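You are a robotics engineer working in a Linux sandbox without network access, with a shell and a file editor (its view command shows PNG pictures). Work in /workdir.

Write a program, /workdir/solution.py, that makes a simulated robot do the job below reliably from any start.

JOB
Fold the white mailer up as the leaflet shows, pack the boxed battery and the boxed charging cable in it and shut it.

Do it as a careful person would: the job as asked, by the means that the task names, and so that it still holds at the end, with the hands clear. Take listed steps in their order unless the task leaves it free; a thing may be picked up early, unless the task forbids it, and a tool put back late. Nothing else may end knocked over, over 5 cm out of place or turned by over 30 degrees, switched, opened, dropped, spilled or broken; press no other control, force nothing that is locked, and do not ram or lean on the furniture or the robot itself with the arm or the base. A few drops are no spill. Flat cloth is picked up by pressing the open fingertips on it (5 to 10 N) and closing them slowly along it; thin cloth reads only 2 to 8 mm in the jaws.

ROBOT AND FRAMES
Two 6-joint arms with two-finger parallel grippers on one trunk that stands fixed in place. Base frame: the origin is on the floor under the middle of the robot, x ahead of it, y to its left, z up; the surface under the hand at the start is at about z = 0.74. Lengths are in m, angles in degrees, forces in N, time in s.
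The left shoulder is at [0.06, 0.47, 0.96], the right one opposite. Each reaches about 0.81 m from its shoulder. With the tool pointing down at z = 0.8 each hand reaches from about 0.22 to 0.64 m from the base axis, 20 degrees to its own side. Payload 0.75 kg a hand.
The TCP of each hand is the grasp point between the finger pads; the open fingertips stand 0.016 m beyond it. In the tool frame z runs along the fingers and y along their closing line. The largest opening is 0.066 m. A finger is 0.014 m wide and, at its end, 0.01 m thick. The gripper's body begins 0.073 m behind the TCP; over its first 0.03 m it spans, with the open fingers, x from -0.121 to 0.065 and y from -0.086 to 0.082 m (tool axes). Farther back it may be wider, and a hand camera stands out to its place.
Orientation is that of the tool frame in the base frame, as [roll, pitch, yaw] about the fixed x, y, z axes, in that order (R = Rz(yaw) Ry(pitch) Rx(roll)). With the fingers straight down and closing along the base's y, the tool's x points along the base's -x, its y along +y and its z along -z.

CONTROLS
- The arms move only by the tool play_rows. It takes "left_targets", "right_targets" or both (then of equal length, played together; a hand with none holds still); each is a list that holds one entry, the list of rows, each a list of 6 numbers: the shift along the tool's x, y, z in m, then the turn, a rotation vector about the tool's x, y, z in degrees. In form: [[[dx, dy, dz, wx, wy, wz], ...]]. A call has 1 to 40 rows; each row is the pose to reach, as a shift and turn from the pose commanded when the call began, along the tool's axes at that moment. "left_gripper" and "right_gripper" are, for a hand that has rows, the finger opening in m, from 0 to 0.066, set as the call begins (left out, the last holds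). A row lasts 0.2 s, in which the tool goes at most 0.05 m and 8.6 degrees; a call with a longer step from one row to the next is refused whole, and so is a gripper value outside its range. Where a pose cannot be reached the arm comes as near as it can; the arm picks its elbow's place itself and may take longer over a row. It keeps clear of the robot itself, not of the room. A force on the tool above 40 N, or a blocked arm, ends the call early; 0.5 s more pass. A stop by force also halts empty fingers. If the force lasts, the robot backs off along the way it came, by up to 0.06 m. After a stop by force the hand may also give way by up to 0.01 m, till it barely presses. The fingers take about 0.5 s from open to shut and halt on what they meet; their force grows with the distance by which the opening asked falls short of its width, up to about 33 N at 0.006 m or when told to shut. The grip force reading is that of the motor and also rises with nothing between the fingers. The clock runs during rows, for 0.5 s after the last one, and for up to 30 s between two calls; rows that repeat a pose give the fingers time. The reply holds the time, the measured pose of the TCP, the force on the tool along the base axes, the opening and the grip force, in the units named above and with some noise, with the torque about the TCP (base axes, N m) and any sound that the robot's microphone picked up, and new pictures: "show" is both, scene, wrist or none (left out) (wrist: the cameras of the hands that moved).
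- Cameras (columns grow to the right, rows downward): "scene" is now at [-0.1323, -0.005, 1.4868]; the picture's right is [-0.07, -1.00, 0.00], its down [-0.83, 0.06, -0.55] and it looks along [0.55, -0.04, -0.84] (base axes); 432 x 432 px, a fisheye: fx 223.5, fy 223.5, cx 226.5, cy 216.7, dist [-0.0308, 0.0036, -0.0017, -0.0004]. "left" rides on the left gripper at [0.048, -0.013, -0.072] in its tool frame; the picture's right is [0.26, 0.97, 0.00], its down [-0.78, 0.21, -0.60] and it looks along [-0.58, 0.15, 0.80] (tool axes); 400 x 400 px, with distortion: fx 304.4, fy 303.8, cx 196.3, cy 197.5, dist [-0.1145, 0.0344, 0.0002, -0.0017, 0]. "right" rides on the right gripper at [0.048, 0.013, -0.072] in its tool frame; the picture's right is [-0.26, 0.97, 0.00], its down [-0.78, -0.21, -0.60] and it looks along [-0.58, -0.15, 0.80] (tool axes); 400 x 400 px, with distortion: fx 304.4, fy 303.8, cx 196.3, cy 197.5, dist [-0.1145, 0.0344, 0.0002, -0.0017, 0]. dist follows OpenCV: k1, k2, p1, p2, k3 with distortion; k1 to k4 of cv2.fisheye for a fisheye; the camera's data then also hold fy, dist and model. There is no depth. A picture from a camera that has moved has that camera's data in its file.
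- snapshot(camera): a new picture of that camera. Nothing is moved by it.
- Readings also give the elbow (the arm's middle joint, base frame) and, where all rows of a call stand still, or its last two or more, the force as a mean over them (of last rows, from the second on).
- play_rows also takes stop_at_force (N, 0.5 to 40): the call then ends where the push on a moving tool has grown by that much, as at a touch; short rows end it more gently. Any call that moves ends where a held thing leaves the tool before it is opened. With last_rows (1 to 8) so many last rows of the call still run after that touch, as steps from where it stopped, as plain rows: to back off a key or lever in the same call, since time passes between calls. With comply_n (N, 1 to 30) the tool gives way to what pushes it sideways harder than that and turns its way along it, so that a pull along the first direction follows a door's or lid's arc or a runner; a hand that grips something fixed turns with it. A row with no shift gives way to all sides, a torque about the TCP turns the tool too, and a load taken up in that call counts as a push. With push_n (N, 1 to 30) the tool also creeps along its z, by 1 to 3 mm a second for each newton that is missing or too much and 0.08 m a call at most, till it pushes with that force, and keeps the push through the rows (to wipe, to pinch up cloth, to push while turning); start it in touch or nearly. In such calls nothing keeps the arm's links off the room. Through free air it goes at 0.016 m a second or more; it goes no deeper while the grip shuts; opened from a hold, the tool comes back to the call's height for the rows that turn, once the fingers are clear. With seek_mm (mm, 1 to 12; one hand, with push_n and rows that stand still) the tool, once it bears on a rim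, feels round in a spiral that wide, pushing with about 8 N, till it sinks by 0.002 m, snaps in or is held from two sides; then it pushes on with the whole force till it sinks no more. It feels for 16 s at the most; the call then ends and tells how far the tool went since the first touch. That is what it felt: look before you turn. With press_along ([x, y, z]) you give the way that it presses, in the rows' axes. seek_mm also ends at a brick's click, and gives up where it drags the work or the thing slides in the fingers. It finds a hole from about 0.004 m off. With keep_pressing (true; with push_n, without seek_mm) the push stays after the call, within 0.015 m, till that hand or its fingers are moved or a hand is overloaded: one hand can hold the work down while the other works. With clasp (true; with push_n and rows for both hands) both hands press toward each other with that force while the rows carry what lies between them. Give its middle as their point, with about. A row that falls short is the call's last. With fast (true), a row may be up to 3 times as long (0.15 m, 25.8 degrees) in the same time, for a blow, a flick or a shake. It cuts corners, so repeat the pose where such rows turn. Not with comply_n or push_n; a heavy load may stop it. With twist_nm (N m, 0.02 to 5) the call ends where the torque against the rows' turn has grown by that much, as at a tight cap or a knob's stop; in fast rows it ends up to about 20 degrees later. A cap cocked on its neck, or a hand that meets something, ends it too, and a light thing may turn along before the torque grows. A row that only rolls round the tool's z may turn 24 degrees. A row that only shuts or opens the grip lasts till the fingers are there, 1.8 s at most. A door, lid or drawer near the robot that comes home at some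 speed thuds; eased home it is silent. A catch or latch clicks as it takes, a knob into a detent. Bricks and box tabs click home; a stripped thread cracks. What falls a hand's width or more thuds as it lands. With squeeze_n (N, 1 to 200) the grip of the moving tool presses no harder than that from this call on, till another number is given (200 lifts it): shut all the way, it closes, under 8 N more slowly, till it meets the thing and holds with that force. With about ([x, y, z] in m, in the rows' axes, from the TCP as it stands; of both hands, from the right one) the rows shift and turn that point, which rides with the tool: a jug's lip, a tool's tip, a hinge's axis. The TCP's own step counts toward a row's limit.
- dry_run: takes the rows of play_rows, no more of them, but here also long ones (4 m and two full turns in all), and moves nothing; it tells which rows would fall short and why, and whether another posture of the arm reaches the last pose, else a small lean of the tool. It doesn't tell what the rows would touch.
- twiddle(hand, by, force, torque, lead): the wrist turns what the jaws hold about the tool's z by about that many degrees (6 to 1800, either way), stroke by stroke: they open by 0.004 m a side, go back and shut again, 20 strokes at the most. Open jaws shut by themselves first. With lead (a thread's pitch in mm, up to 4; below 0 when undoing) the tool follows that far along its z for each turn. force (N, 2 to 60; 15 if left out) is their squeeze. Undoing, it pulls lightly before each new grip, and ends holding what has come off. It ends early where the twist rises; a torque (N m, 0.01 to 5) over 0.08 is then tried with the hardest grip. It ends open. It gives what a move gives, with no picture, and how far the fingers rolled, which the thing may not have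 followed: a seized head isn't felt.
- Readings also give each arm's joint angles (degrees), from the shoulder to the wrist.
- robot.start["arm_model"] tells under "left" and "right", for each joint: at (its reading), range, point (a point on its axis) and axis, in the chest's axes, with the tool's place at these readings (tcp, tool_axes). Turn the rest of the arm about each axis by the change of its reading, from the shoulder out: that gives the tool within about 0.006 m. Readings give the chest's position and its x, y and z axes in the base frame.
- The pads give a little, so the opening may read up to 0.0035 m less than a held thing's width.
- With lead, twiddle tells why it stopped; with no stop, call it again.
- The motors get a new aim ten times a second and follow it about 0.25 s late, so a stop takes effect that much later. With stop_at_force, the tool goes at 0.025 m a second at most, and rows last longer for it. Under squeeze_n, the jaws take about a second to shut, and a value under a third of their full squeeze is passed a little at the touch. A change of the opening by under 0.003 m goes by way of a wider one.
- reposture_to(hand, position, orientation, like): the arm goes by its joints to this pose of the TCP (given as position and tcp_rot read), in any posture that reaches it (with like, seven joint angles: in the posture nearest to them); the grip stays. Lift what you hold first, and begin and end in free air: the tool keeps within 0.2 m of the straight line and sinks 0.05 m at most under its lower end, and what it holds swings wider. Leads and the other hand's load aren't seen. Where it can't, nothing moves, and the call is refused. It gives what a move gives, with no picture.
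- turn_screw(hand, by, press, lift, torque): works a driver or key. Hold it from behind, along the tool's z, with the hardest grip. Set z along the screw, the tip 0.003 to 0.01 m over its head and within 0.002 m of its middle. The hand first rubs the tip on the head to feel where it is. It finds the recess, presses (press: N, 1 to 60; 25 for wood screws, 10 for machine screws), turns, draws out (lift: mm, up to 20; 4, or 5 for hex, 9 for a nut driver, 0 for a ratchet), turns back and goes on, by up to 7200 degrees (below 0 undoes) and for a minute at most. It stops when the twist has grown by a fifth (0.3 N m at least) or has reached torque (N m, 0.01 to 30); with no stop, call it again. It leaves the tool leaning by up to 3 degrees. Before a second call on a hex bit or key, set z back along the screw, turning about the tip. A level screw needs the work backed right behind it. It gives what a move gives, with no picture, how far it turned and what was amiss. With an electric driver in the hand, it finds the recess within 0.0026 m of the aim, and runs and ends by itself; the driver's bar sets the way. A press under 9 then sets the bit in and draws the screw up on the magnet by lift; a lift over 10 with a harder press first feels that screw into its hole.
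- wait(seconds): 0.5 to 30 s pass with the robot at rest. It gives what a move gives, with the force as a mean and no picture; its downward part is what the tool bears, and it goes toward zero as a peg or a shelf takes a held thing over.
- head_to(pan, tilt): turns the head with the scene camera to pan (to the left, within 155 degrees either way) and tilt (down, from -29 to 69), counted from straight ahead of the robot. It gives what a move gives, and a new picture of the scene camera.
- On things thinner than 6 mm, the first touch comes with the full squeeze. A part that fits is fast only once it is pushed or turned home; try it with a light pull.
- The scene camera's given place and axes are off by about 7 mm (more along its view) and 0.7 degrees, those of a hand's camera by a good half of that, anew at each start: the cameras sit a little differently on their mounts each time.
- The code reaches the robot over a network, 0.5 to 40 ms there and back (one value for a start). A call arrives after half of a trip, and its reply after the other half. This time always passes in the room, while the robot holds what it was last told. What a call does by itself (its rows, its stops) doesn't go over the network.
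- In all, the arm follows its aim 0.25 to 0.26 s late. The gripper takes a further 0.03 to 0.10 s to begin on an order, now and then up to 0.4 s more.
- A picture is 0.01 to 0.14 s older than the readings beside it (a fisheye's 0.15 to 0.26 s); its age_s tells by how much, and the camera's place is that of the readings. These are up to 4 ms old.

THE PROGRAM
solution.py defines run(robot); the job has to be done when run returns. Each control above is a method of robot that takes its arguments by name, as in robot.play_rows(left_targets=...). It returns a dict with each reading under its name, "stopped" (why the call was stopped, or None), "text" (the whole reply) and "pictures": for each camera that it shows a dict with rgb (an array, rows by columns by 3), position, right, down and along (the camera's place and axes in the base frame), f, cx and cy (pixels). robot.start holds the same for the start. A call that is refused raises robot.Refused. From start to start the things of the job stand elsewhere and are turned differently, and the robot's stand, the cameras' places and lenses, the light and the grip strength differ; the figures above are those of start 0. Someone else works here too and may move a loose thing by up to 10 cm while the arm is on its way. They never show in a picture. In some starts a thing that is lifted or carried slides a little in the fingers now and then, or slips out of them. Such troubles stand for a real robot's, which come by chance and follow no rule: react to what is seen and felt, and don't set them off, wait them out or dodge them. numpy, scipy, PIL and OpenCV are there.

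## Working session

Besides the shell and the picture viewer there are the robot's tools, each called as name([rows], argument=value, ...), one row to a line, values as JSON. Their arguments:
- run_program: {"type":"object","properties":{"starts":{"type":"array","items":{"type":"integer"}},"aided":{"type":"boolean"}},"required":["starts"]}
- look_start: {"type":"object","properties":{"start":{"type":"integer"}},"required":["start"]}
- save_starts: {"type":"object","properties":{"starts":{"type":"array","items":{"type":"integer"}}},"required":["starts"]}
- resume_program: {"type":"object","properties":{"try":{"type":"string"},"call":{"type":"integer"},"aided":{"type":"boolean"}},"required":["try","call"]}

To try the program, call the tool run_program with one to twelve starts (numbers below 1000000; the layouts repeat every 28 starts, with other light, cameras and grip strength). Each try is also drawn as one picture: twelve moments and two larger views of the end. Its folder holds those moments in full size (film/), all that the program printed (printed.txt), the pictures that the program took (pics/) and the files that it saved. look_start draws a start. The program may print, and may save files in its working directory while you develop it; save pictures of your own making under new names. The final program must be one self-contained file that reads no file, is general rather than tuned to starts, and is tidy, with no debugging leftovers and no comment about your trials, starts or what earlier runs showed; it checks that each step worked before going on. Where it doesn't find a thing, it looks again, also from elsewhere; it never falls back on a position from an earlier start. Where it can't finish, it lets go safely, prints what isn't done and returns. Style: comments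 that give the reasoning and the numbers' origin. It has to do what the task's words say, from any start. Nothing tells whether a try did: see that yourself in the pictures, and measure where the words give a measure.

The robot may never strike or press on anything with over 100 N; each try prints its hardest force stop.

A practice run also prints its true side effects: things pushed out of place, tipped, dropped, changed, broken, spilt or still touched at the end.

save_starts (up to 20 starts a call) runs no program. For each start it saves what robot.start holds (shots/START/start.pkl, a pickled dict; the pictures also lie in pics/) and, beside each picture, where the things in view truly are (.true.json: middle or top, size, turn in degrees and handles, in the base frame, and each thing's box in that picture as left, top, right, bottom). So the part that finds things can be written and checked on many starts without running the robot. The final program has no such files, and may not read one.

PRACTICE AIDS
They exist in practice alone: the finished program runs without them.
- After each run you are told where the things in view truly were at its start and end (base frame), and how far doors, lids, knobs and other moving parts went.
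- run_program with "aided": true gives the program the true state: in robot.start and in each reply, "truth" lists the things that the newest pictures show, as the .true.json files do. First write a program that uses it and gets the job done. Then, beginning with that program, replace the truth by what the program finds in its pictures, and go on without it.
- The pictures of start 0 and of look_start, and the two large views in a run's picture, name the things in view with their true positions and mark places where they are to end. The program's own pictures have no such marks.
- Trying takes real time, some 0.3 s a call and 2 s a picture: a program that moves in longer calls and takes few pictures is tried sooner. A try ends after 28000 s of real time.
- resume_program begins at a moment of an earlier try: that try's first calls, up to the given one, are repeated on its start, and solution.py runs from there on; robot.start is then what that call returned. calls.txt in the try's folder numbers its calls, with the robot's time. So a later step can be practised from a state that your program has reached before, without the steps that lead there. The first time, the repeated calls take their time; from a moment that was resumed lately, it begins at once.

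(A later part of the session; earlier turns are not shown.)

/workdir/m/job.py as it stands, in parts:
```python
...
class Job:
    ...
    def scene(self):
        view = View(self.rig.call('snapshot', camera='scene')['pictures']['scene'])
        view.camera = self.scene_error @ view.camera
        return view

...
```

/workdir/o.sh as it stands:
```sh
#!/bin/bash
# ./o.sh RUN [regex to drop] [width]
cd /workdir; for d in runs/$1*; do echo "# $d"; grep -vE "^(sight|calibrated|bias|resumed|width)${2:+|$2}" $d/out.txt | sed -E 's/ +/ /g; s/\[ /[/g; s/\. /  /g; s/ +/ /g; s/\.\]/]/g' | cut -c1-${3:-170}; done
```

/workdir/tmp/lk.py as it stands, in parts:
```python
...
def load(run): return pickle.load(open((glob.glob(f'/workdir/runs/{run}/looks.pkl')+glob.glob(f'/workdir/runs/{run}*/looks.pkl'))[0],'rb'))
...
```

```bash
cd /workdir; python3 - <<'E'
import json,glob
for s in range(20):
    f=glob.glob(f'shots/{s}/pics/*scene.true.json')
    t=json.load(open(f[0])); t=t if isinstance(t,list) else t.get('things',t)
    o=[]
    for x in t:
        if x['name'] in('white mailer',) or not x['name'].startswith('white mailer'):
            c=x.get('centre') or x.get('top')
            o.append(f"{x['name'][-7:]}({c[0]*1000:.0f},{c[1]*1000:.0f},{x.get('yaw',0):.0f})")
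    print(s,' '.join(o))
E
python3 - <<'E'
import json,glob
f=glob.glob('/workdir/shots/3/pics/*scene.true.json'); t=json.load(open(f[0]))
for x in t:
    if not x['name'].startswith('white mailer '): print(x)
E
```

```text
0  mailer(354,-3,-66) battery(414,-304,-157) g cable(390,247,-104)
1  mailer(297,-115,-110) battery(449,-424,-97) g cable(310,158,93)
2  mailer(365,10,-100) battery(450,-310,-30) g cable(344,289,66)
3  mailer(351,-7,-56) battery(363,-340,131) g cable(379,253,56)
4  mailer(288,27,-111) battery(321,-375,-117) g cable(510,336,-18)
5  mailer(304,-8,-81) battery(323,-343,127) g cable(296,302,161)
6  mailer(333,-18,-74) battery(557,-361,66) g cable(316,289,64)
7  mailer(349,-92,-108) battery(298,-350,45) g cable(504,246,80)
8  mailer(337,-63,-89) battery(456,-395,-55) g cable(355,252,-154) e plate(465,-533,-90)  screen(305,-533,-90)
9  mailer(350,7,-124) battery(399,-312,23) g cable(253,338,-25)
10  mailer(405,-83,-123) battery(500,-357,164) g cable(536,292,81)
11  mailer(356,86,-102) battery(336,-231,-92) g cable(383,418,-177)
12  mailer(297,68,-91) battery(538,-212,123) g cable(521,329,27) nd stop(430,-619,-90) bed pad(305,-617,-90) nd stop(498,-619,-90)
13  mailer(335,20,-86) battery(378,-295,-40) g cable(254,341,105)
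14  mailer(330,-20,-94) battery(405,-374,-169) g cable(379,264,-90)
15  mailer(346,-71,-78) battery(334,-367,120) g cable(355,241,125)
16  mailer(311,-53,-81) battery(417,-309,-11) g cable(273,239,72)
17  mailer(358,-87,-90) battery(325,-464,175) g cable(469,268,-71)
18  mailer(340,-35,-99) battery(527,-253,-64) g cable(428,258,62) e plate(465,-483,-90)
19  mailer(347,-59,-66) battery(391,-461,129) g cable(289,207,-110) e plate(465,-583,-90)Traceback (most recent call last):
  File "<stdin>", line 4, in <module>
TypeError: string indices must be integers, not 'str'
```

```bash
cd /workdir; python3 - <<'E'
import json,glob
f=glob.glob('/workdir/shots/8/pics/*scene.true.json'); t=json.load(open(f[0]))
print(t.keys())
for x in t['things']:
    if not x['name'].startswith('white mailer '): print(x)
E
ls start0 start0/pics; ls runs/075_start10 runs/075_start10/film; cat tmp/evi.py; cat tmp/fake2.py
```

```text
dict_keys(['time_s', 'things'])
{'name': 'white mailer', 'centre': [0.337, -0.063, 0.741], 'size': [0.181, 0.107, 0.002], 'yaw': -89.0, 'tilt': 0, 'foot_top_z': [0.74, 0.742], 'box': [232, 232, 280, 260]}
{'name': 'boxed battery', 'centre': [0.456, -0.395, 0.748], 'size': [0.052, 0.084, 0.016], 'yaw': -55.0, 'tilt': 0, 'foot_top_z': [0.74, 0.756], 'box': [321, 219, 341, 239]}
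{'name': 'boxed charging cable', 'centre': [0.355, 0.252, 0.749], 'size': [0.046, 0.08, 0.018], 'yaw': -154.0, 'tilt': 0, 'foot_top_z': [0.74, 0.758], 'box': [169, 224, 190, 240]}
{'name': 'pressure plate', 'centre': [0.465, -0.533, 0.757], 'size': [0.06, 0.128, 0.008], 'yaw': -90.0, 'tilt': 0, 'foot_top_z': [0.753, 0.761], 'box': [348, 217, 365, 243]}
{'name': 'replacement screen', 'centre': [0.305, -0.533, 0.754], 'size': [0.057, 0.125, 0.002], 'yaw': -90.0, 'tilt': 0, 'foot_top_z': [0.753, 0.755], 'box': [354, 245, 373, 275]}
start0:
pics

start0/pics:
000_left.json
000_left.png
000_right.json
000_right.png
000_scene.json
000_scene.png
runs/075_start10:
calls.txt
ck_1.pkl
ck_1.txt
ck_10.pkl
ck_10.txt
ck_100.pkl
ck_100.txt
ck_11.pkl
ck_11.txt
ck_12.pkl
ck_12.txt
ck_2.pkl
ck_2.txt
ck_3.pkl
ck_3.txt
ck_4.pkl
ck_4.txt
ck_5.pkl
ck_5.txt
ck_6.pkl
ck_6.txt
ck_7.pkl
ck_7.txt
ck_8.pkl
ck_8.txt
ck_9.pkl
ck_9.txt
film
film.png
log.pkl
looks.pkl
out.txt
pics
printed.txt
solution.py

runs/075_start10/film:
00_0s.png
01_295s.png
02_486s.png
03_708s.png
04_760s.png
05_791s.png
06_803s.png
07_899s.png
08_995s.png
09_1031s.png
10_1060s.png
11_1071s.png
# tmp/evi.py [patch.py]: item finder on all recorded item looks and on the 20 saved starts
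exec(open('/workdir/tmp/lk.py').read().split("if __name__")[0])
import json
for a in sys.argv[1:]:
    if a.endswith('.py'): exec(open(a).read())
rows={}
for d in sorted(glob.glob('/workdir/runs/0[789]*/looks.pkl')):
    for r in pickle.load(open(d,'rb')):
        name=d.split('/')[3]+':'+str(r['n'])
        if r['kind']=='item' and r.get('tplace') is not None:
            it=ITEMS[r['name']]; v=mkview(r['view']); t=r['tplace']; uv=v.project([t[0],t[1],750])
            if not(40<uv[0]<360 and 30<uv[1]<300) or np.hypot(*(t-r['place'])[:2])>30: continue
            got={}; audit_item=lambda item,view,score,place,fit:got.update(s=score,p=place,f=fit)
            m=it.measure(v,t+[10,-7,0]); f=got['f']; e=got['p']+(f.x[:3] if f else 0)-t; e[2]=wrap(e[2],180)
            rows.setdefault((it.name,'far' if v.camera[2,3]>980 else 'near'),[]).append((got['s'],f.share if f else 0,*abs(e)))
            if m is None or got['s']<0.3 or f.share<0.65 or max(abs(e))>4.5: print(name,it.name,int(v.camera[2,3]),round(got['s'],2),f and round(f.share,2),e,f and f.doubt,'REJECTED' if m is None else '')
        if r['kind']=='held' and 'T' in r:
            it=ITEMS[r['name']]; v=mkview(r['view']); got={}; audit_held=lambda item,view,T,fit:got.update(f=fit); it.slip(v,r['T']); f=got['f']
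            rows.setdefault((it.name,'held'),[]).append((1,f.share if f else 0,*abs(f.x[[0,1,3]])))
for k,R in rows.items(): print(k,len(R),'min score, share',np.min(R,0)[:2].round(2).tolist(),'median',np.median(R,0).round(2).tolist())
out={n:[] for n in ITEMS}
for s in range(20):
    st=pickle.load(open(f'/workdir/shots/{s}/start.pkl','rb')); v=View(st['pictures']['scene'])
    T=json.load(open(glob.glob(f'/workdir/shots/{s}/**/*scene*.true.json',recursive=True)[0])); T=parse_truth(T if isinstance(T,list) else T['things'])
    for n,it in ITEMS.items():
        if n not in T: continue
        sc,p=it.find(v,*TABLE_GRID); e=p[:2]-np.array(T[n]['centre'][:2])*1000; sc2,_=it.find(v,*TABLE_GRID,[p])
        out[n].append((sc,sc2))
        if np.hypot(*e)>30 or abs(wrap(p[2]-T[n]['yaw'],180))>20: print('scene',s,n,round(sc,2),e,wrap(p[2]-T[n]['yaw'],180))
for n,o in out.items(): o=np.array(o); print(n,'best',np.sort(o[:,0].astype(float))[[0,1,2,10]].round(2).tolist(),'second',np.sort(o[:,1].astype(float))[-3:].round(2).tolist())
exec(open('/workdir/tmp/fake.py').read().split("for place,home,its")[0])
Item.find=lambda s,*a:(1,np.array((400,-300*s.side,0),float))
for d in ((60,50,10),(-40,-80,-15),(90,0,0),(0,100,0)):
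  for folds in ({'front':86},{'front':86,'back':87,**side(1,90,90,90),**side(-1,90,90,90)}):
    job=Job(R); job.home=np.array((355,0,-90.)); job.place=job.home+d; job.folds.update(folds)
    for h in HANDS: job.rig.arm[h].q=ik(h,PARK[h]); job.rig.arm[h].adopt(PARK[h],ik(h,PARK[h]))
    Rig.reposture=lambda s,h,T:s.arm[h].adopt(T,s.arm[h].q)
    try: bring_home(job); job.look(1); hold_front(job,-1); withdraw(job); print(d,'ok',job.rig.n)
    except Exception as e: print(d,'FAIL',repr(e)[:200],[f'{f.name}:{f.lineno}' for f in traceback.extract_tb(e.__traceback__)][1:])
```

```bash
cd /workdir; ./o.sh 075_start13 "" 150 | sed -n '/== 10/,$p' | head -40; ./o.sh 075_start12 "" 150 | sed -n '/== 6/,$p' | head -20;  ./o.sh 075_start0 "" 150 | sed -n '1,40p'
```

```text
== 10 bend the tuck flap call 448 t 918.9 real 2284
L 451 share 0.92 n 158 doubt 0.4 moved [0.1 -0.4 -0.4] err [-0 0.2 0.4] front=90/86 tuck=1/0
T 457 pinch w1.1 off [0.1 -0.2 -0.4] [-1 -3 1] Lw=94
T 463 tuck peak off [4.2 -0.3 -0.3] [-1 1 1] tilt 6 lid=1 tuck=96
L 471 share 0.89 n 165 doubt 0.4 moved [7.6 -2.6 -0.1] err [-0.1 -0 0.2] front=90/84 tuck=56/1
T 477 pinch w0.1 off [0.1 0 -0.2] [-2 -4 2] tuck=56
L 484 share 0.89 n 143 doubt 0.5 moved [0.1 -0 -0.2] err [-0.1 0.1 0.3] front=90/86 tuck=56/1
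T 490 pinch w0.0 off [0.1 -0.1 -0.3] [-2 -4 2] 
L 497 share 0.89 n 144 doubt 0.5 moved [0.1 -0.1 -0.3] err [-0.1 -0.3 0.4] front=90/86 tuck=56/1
T 503 pinch w0.1 off [0.1 0.3 -0.4] [-2 -4 3] 
L 510 share 0.91 n 148 doubt 0.4 moved [0.1 0.3 -0.4] err [-0.4 -0.1 0.5] front=90/86 tuck=56/1
TROUBLE 510 Failed('the fingers missed the tuck flap') ['bend_tuck:1278', 'hold_tuck:1250']
T 511 trouble off [0.4 0.1 -0.5] 
L 519 share 0.92 n 150 doubt 0.4 moved [0.4 0.1 -0.5] err [-0.3 0.5 0.4] front=90/85 tuck=56/1
T 525 pinch w0.2 off [0.3 -0.5 -0.4] [1 2 2] 
L 532 share 0.88 n 143 doubt 0.5 moved [0.3 -0.5 -0.4] err [-0.4 -0.3 0.4] front=90/86 tuck=56/1
T 538 pinch w0.1 off [0.4 0.3 -0.4] [2 3 1] 
L 545 share 0.90 n 147 doubt 0.5 moved [0.3 0.3 -0.4] err [-0 -0.1 0.5] front=90/85 tuck=56/1
T 551 pinch w0.0 off [0 0.1 -0.5] [2 3 1] 
L 558 share 0.90 n 145 doubt 0.5 moved [0 0.1 -0.5] err [-0.3 0.2 0.4] front=90/86 tuck=56/1
TROUBLE 558 Failed('the fingers missed the tuck flap') ['bend_tuck:1278', 'hold_tuck:1250']
T 559 trouble off [0.3 -0.2 -0.4] 
L 567 share 0.90 n 145 doubt 0.5 moved [0.3 -0.2 -0.4] err [-0.3 0.3 0.6] front=90/86 tuck=56/1
T 573 pinch w0.0 off [0.3 -0.3 -0.6] [-2 -3 0] 
L 580 share 0.90 n 145 doubt 0.5 moved [0.4 -0.3 -0.6] err [-0.3 0 0.4] front=90/86 tuck=56/1
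T 586 pinch w0.0 off [0.3 -0 -0.4] [-2 -3 1] 
L 593 share 0.91 n 146 doubt 0.4 moved [0.3 -0 -0.4] err [-0.3 0.2 0.5] front=90/85 tuck=56/1
T 599 pinch w0.1 off [0.3 -0.2 -0.5] [-2 -4 1] 
L 606 share 0.89 n 143 doubt 0.5 moved [0.3 -0.2 -0.5] err [-0.5 -0 0.5] front=90/86 tuck=56/1
TROUBLE 606 Failed('the fingers missed the tuck flap') ['bend_tuck:1278', 'hold_tuck:1250']
T 607 trouble off [0.5 0 -0.5] 
FAIL Failed('gave up') []
== 6 pack the battery call 391 t 1003.5 real 2342
L 394 share 0.89 n 110 doubt 0.5 moved [9.3 21.8 0.3] err [-9.2 -21.7 -0.3] 
I 394 battery score 0.07 None err [-73.5 56.3 63 ]
I 398 battery score 0.42 share 0.99 n 191 z -1.1 err [-11 -22.5 -0.6]
TROUBLE 398 Failed('the right hand cannot reach a pose [28 38 81 0 48 175]') ['<lambda>:1531', 'pack:1494', 'pick:1387', 'travel:824', 'joints:290']
T 399 trouble off [9.1 21.7 0.3] 
L 407 share 0.90 n 111 doubt 0.5 moved [9.2 21.7 0.3] err [-9.6 -21.8 -0.3] 
I 407 battery score 0.07 None err [-67.8 56.2 69 ]
I 411 battery score 0.42 share 0.99 n 203 z -0.9 err [-11.1 -22.6 -0.7]
TROUBLE 411 Failed('the right hand cannot reach a pose [28 38 81 0 48 175]') ['<lambda>:1531', 'pack:1494', 'pick:1387', 'travel:824', 'joints:290']
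T 412 trouble off [9.5 21.8 0.3] 
L 420 share 0.90 n 112 doubt 0.5 moved [9.5 21.7 0.3] err [-9.5 -21.4 -0.3] 
I 420 battery score 0.07 None err [-67.8 56.5 69 ]
I 424 battery score 0.42 share 0.99 n 195 z -0.9 err [-10.8 -22.4 -0.6]
TROUBLE 424 Failed('the right hand cannot reach a pose [28 38 81 0 48 175]') ['<lambda>:1531', 'pack:1494', 'pick:1387', 'travel:824', 'joints:290']
T 425 trouble off [9.4 21.5 0.3] 
FAIL Failed('gave up') []
# runs/075_start0
== 0 find the mailer call 0 t 0.0 real 0
call 7 ["left hand out of reach, approached as far as the arm can: row 7 (row 7: the arm would meet the robot's body; s"]
RESYNC -1 14.894685589621561 2.7277360590555313
T 23 set up, home [345 0 -90] scene error [-17 -6.4 0.5] off None 
== 1 lay it straight call 23 t 70.0 real 145
spot cable 424 294 77.53799
I 31 cable score 0.48 share 0.85 n 116 z -0.6 err [-2.9 1.8 -0.3]
I 33 cable score 0.47 share 0.84 n 129 z -1.1 err [-2.8 1.6 0 ]
T 56 dragged off None 
T 69 dragged off None 
== 2 raise the front wall call 69 t 156.5 real 320
L 73 share 0.91 n 168 doubt 0.4 moved [0 0 -0.2] err [1 0.6 0.1] front=0/0
L 80 share 0.90 n 137 doubt 0.5 moved [-1.3 -0.7 -0 ] err [1.9 0.6 0.2] front=0/0
T 87 pass1 front sink 0.8 off [-1.2 -0.6 -0.4] [-1 -8 -3] front=34
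T 93 front peak off [-1.2 -0.6 -0.4] [3 -3 2] front=147 Lfe=-22 Rfe=-22
L 100 share 0.89 n 127 doubt 0.6 moved [-1.2 -0.6 -0.4] err [1.7 0.2 0.2] front=86/86
RESYNC -1 5.19952277415656 0.5086578401760764
L 105 share 0.87 n 123 doubt 0.7 moved [-1.7 -0.2 -0.2] err [1.3 -0.5 0.2] Lbe=0/0
T 112 pass1 ('back ear', -1) sink 1.6 off [-1.3 0.3 -0.3] [-8 2 -0] front=86 Lbe=34 Rfe=-8
L 122 share 0.86 n 127 doubt 0.7 moved [-1.3 0 -0.4] err [1.7 0.1 0.2] Lbe=62/62
== 3 raise the back wall call 124 t 262.3 real 590
RESYNC -1 6.121325750360914 0.5441397017418547
L 129 share 0.85 n 123 doubt 0.7 moved [-1.8 0.3 -0.3] err [1 0.3 0.2] back=0/0
T 139 pinch w0.8 off [-1.1 -0.9 -0.2] [0 -1 -1] Lbe=61
T 144 back peak off [-6.9 -0.3 1.1] [0 -2 -1] tilt 1 Lfe=-8 Lbe=-72 Rbe=-21 Ro=-4 Ri=2
L 155 share 0.89 n 141 doubt 0.5 moved [-6.1 -0.2 1 ] err [1 0.4 0.1] back=87/87
== 4 lock the left side call 155 t 332.4 real 755
T 161 pinch w1.4 off [-2.4 -0.2 -0 ] [2 -1 1] front=90 back=86 Rbe=-9 Ro=0
L 167 share 0.92 n 147 doubt 0.4 moved [-3 -0.4 0.1] err [1.7 0.9 0.3] Lo=nan/0 Lt=nan/0 Li=nan/0
T 174 peak ('back ear', -1) off [-1.5 -1.9 -0.4] [-1 -1 -1] Lbe=145
T 182 peak ('front ear', -1) off [-1.4 -2 -0.3] [-1 1 -1] back=81 Lfe=148 Lbe=85
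T 190 pass1 ('inner', -1) sink 1.3 off [-1.4 -2 -0.3] [-1 0 0] 
T 196 side peak off [-0.3 -3.6 -0.7] [2 -0 2] Lfe=90 Lo=90 Lt=14 Li=34
L 201 share 0.92 n 152 doubt 0.8 moved [-1.2 -2.9 -0.4] err [2 0.9 0.1] Lo=nan/48 Lt=nan/5 Li=17/13
T 213 stroke off [-3.5 -0.2 0.2] [3 -4 -3] back=87 lid=1 Lw=1 Lo=88 Lt=100 Li=17
T 220 astride off [-2.3 -1 -0 ] [1 0 4] Lo=90 Li=31
call 221 ['stopped in row 3 (left hand): the held thing left the tool; the commanded pose is now the measured one']
T 227 shut w5.6 off [-1.1 0.3 -0.1] [-1 2 2] Lt=74 Li=106
call 229 ['heard: click, click']
```

View /workdir/runs/075_start10/film.png

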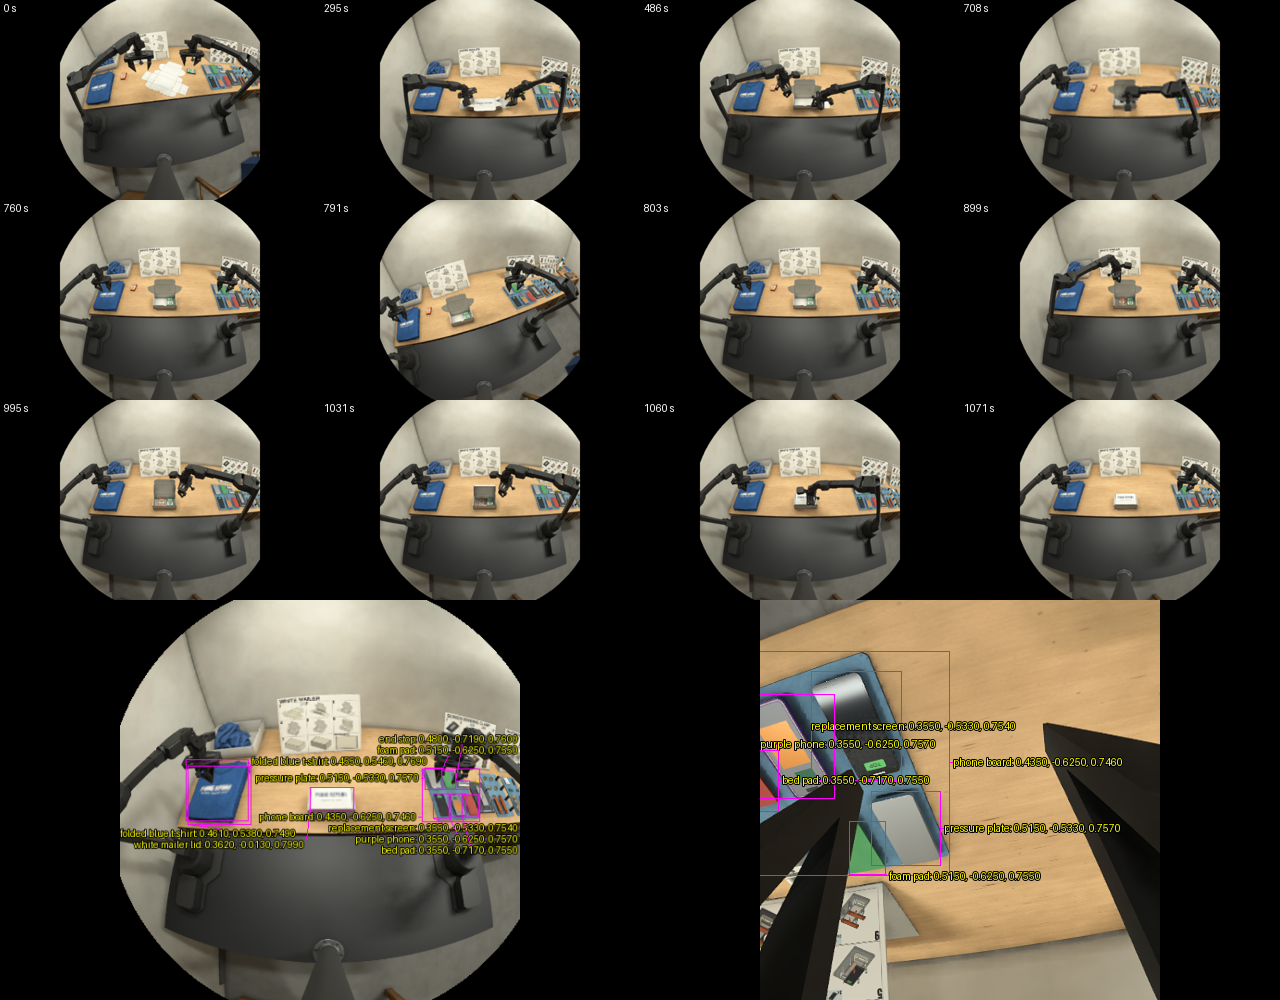

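```bash
cd /workdir; cat runs/075_start10/printed.txt | tail -20; cat tmp/lk.py | head -40; python3 - <<'E'
import pickle
L=pickle.load(open('/workdir/runs/075_start10/log.pkl','rb'))
print(L[3]['r']['text'])
E
```

```text
# tmp/lk.py RUN:n,n RUN:n ... -> tmp/a.png with the present tracker's overlay
import sys,pickle,glob
exec(open('/workdir/solution.py').read())
np.set_printoptions(precision=1,suppress=True,linewidth=200)
def mkview(d):
    v=object.__new__(View); v.__dict__.update(d); v.rgb=v.rgb.astype(np.float32); v.smooth=cv2.GaussianBlur(v.rgb,(0,0),0.8)+1; return v
ITEMS={i.name:i for i in (Item('battery', (52, 84, 16), RIGHT), Item('cable', (46, 80, 18), LEFT))}
def load(run): return pickle.load(open((glob.glob(f'/workdir/runs/{run}/looks.pkl')+glob.glob(f'/workdir/runs/{run}*/looks.pkl'))[0],'rb'))
def outline(im,v,faces,c):
    for f in faces: cv2.polylines(im,[np.int32(v.project(f)*16)],True,c,1,cv2.LINE_AA,4)
def draw(r):
    v=mkview(r['view']); im=v.rgb.astype(np.uint8).copy(); fit=None
    if r['kind']=='look':
        f=fit_mailer(v,r['place'],r['folds'],[g for g in r["guesses"] if g],(24,12,6,3))
        if f: fit=f[2]; outline(im,v,mailer_faces(v,mailer_pose(f[0]),f[1]),(0,90,255)); print(r['n'],f[0]-r['place'],round(fit.share,2),fmt(f[1]))
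    elif r['kind']=='item':
        it=ITEMS[r['name']]; fit=fit_outline(v,it.colour(v),lambda x:it.faces(shifted(mailer_pose(r['place']+x[:3]),Z*x[3])),[6,6,6,3],(16,8,4,4))
        if fit: outline(im,v,it.faces(shifted(mailer_pose(r['place']+fit.x[:3]),Z*fit.x[3]))[1:2],(0,90,255)); print(r['n'],fit.x,round(fit.share,2))
    elif r['kind']=='held':
        it=ITEMS[r['name']]; T=r['T'] if 'T' in r else r['tip']@inv(grasp(it.side)); fit=fit_outline(v,it.colour(v),lambda x:it.faces(T@twist(x)),[1.5,8,4,8,2,2],(40,20,10,5))
        if fit: outline(im,v,it.faces(T@twist(fit.x))[1:2],(0,90,255)); print(r['n'],fit.x,round(fit.share,2))
    if fit:
        for e in fit.edge: cv2.circle(im,np.int32(e.round()).tolist(),1,(255,0,0),-1)
    cv2.putText(im,str(r['n']),(4,18),0,0.6,(255,255,0),2); return im
if __name__=='__main__':
    ims=[]
    for a in sys.argv[1:]:
        run,ns=a.split(':'); L=load(run); ims+=[draw(r) for r in L if ns=='*' or str(r['n']) in ns.split(',') or r['kind']==ns]
    c=4 if len(ims)>6 else 3; ims+=[ims[0]*0]*(-len(ims)%c)
    im=np.vstack([np.hstack(ims[i:i+c]) for i in range(0,len(ims),c)]); cv2.imwrite('/workdir/tmp/a.png',im[...,::-1])
taken
```

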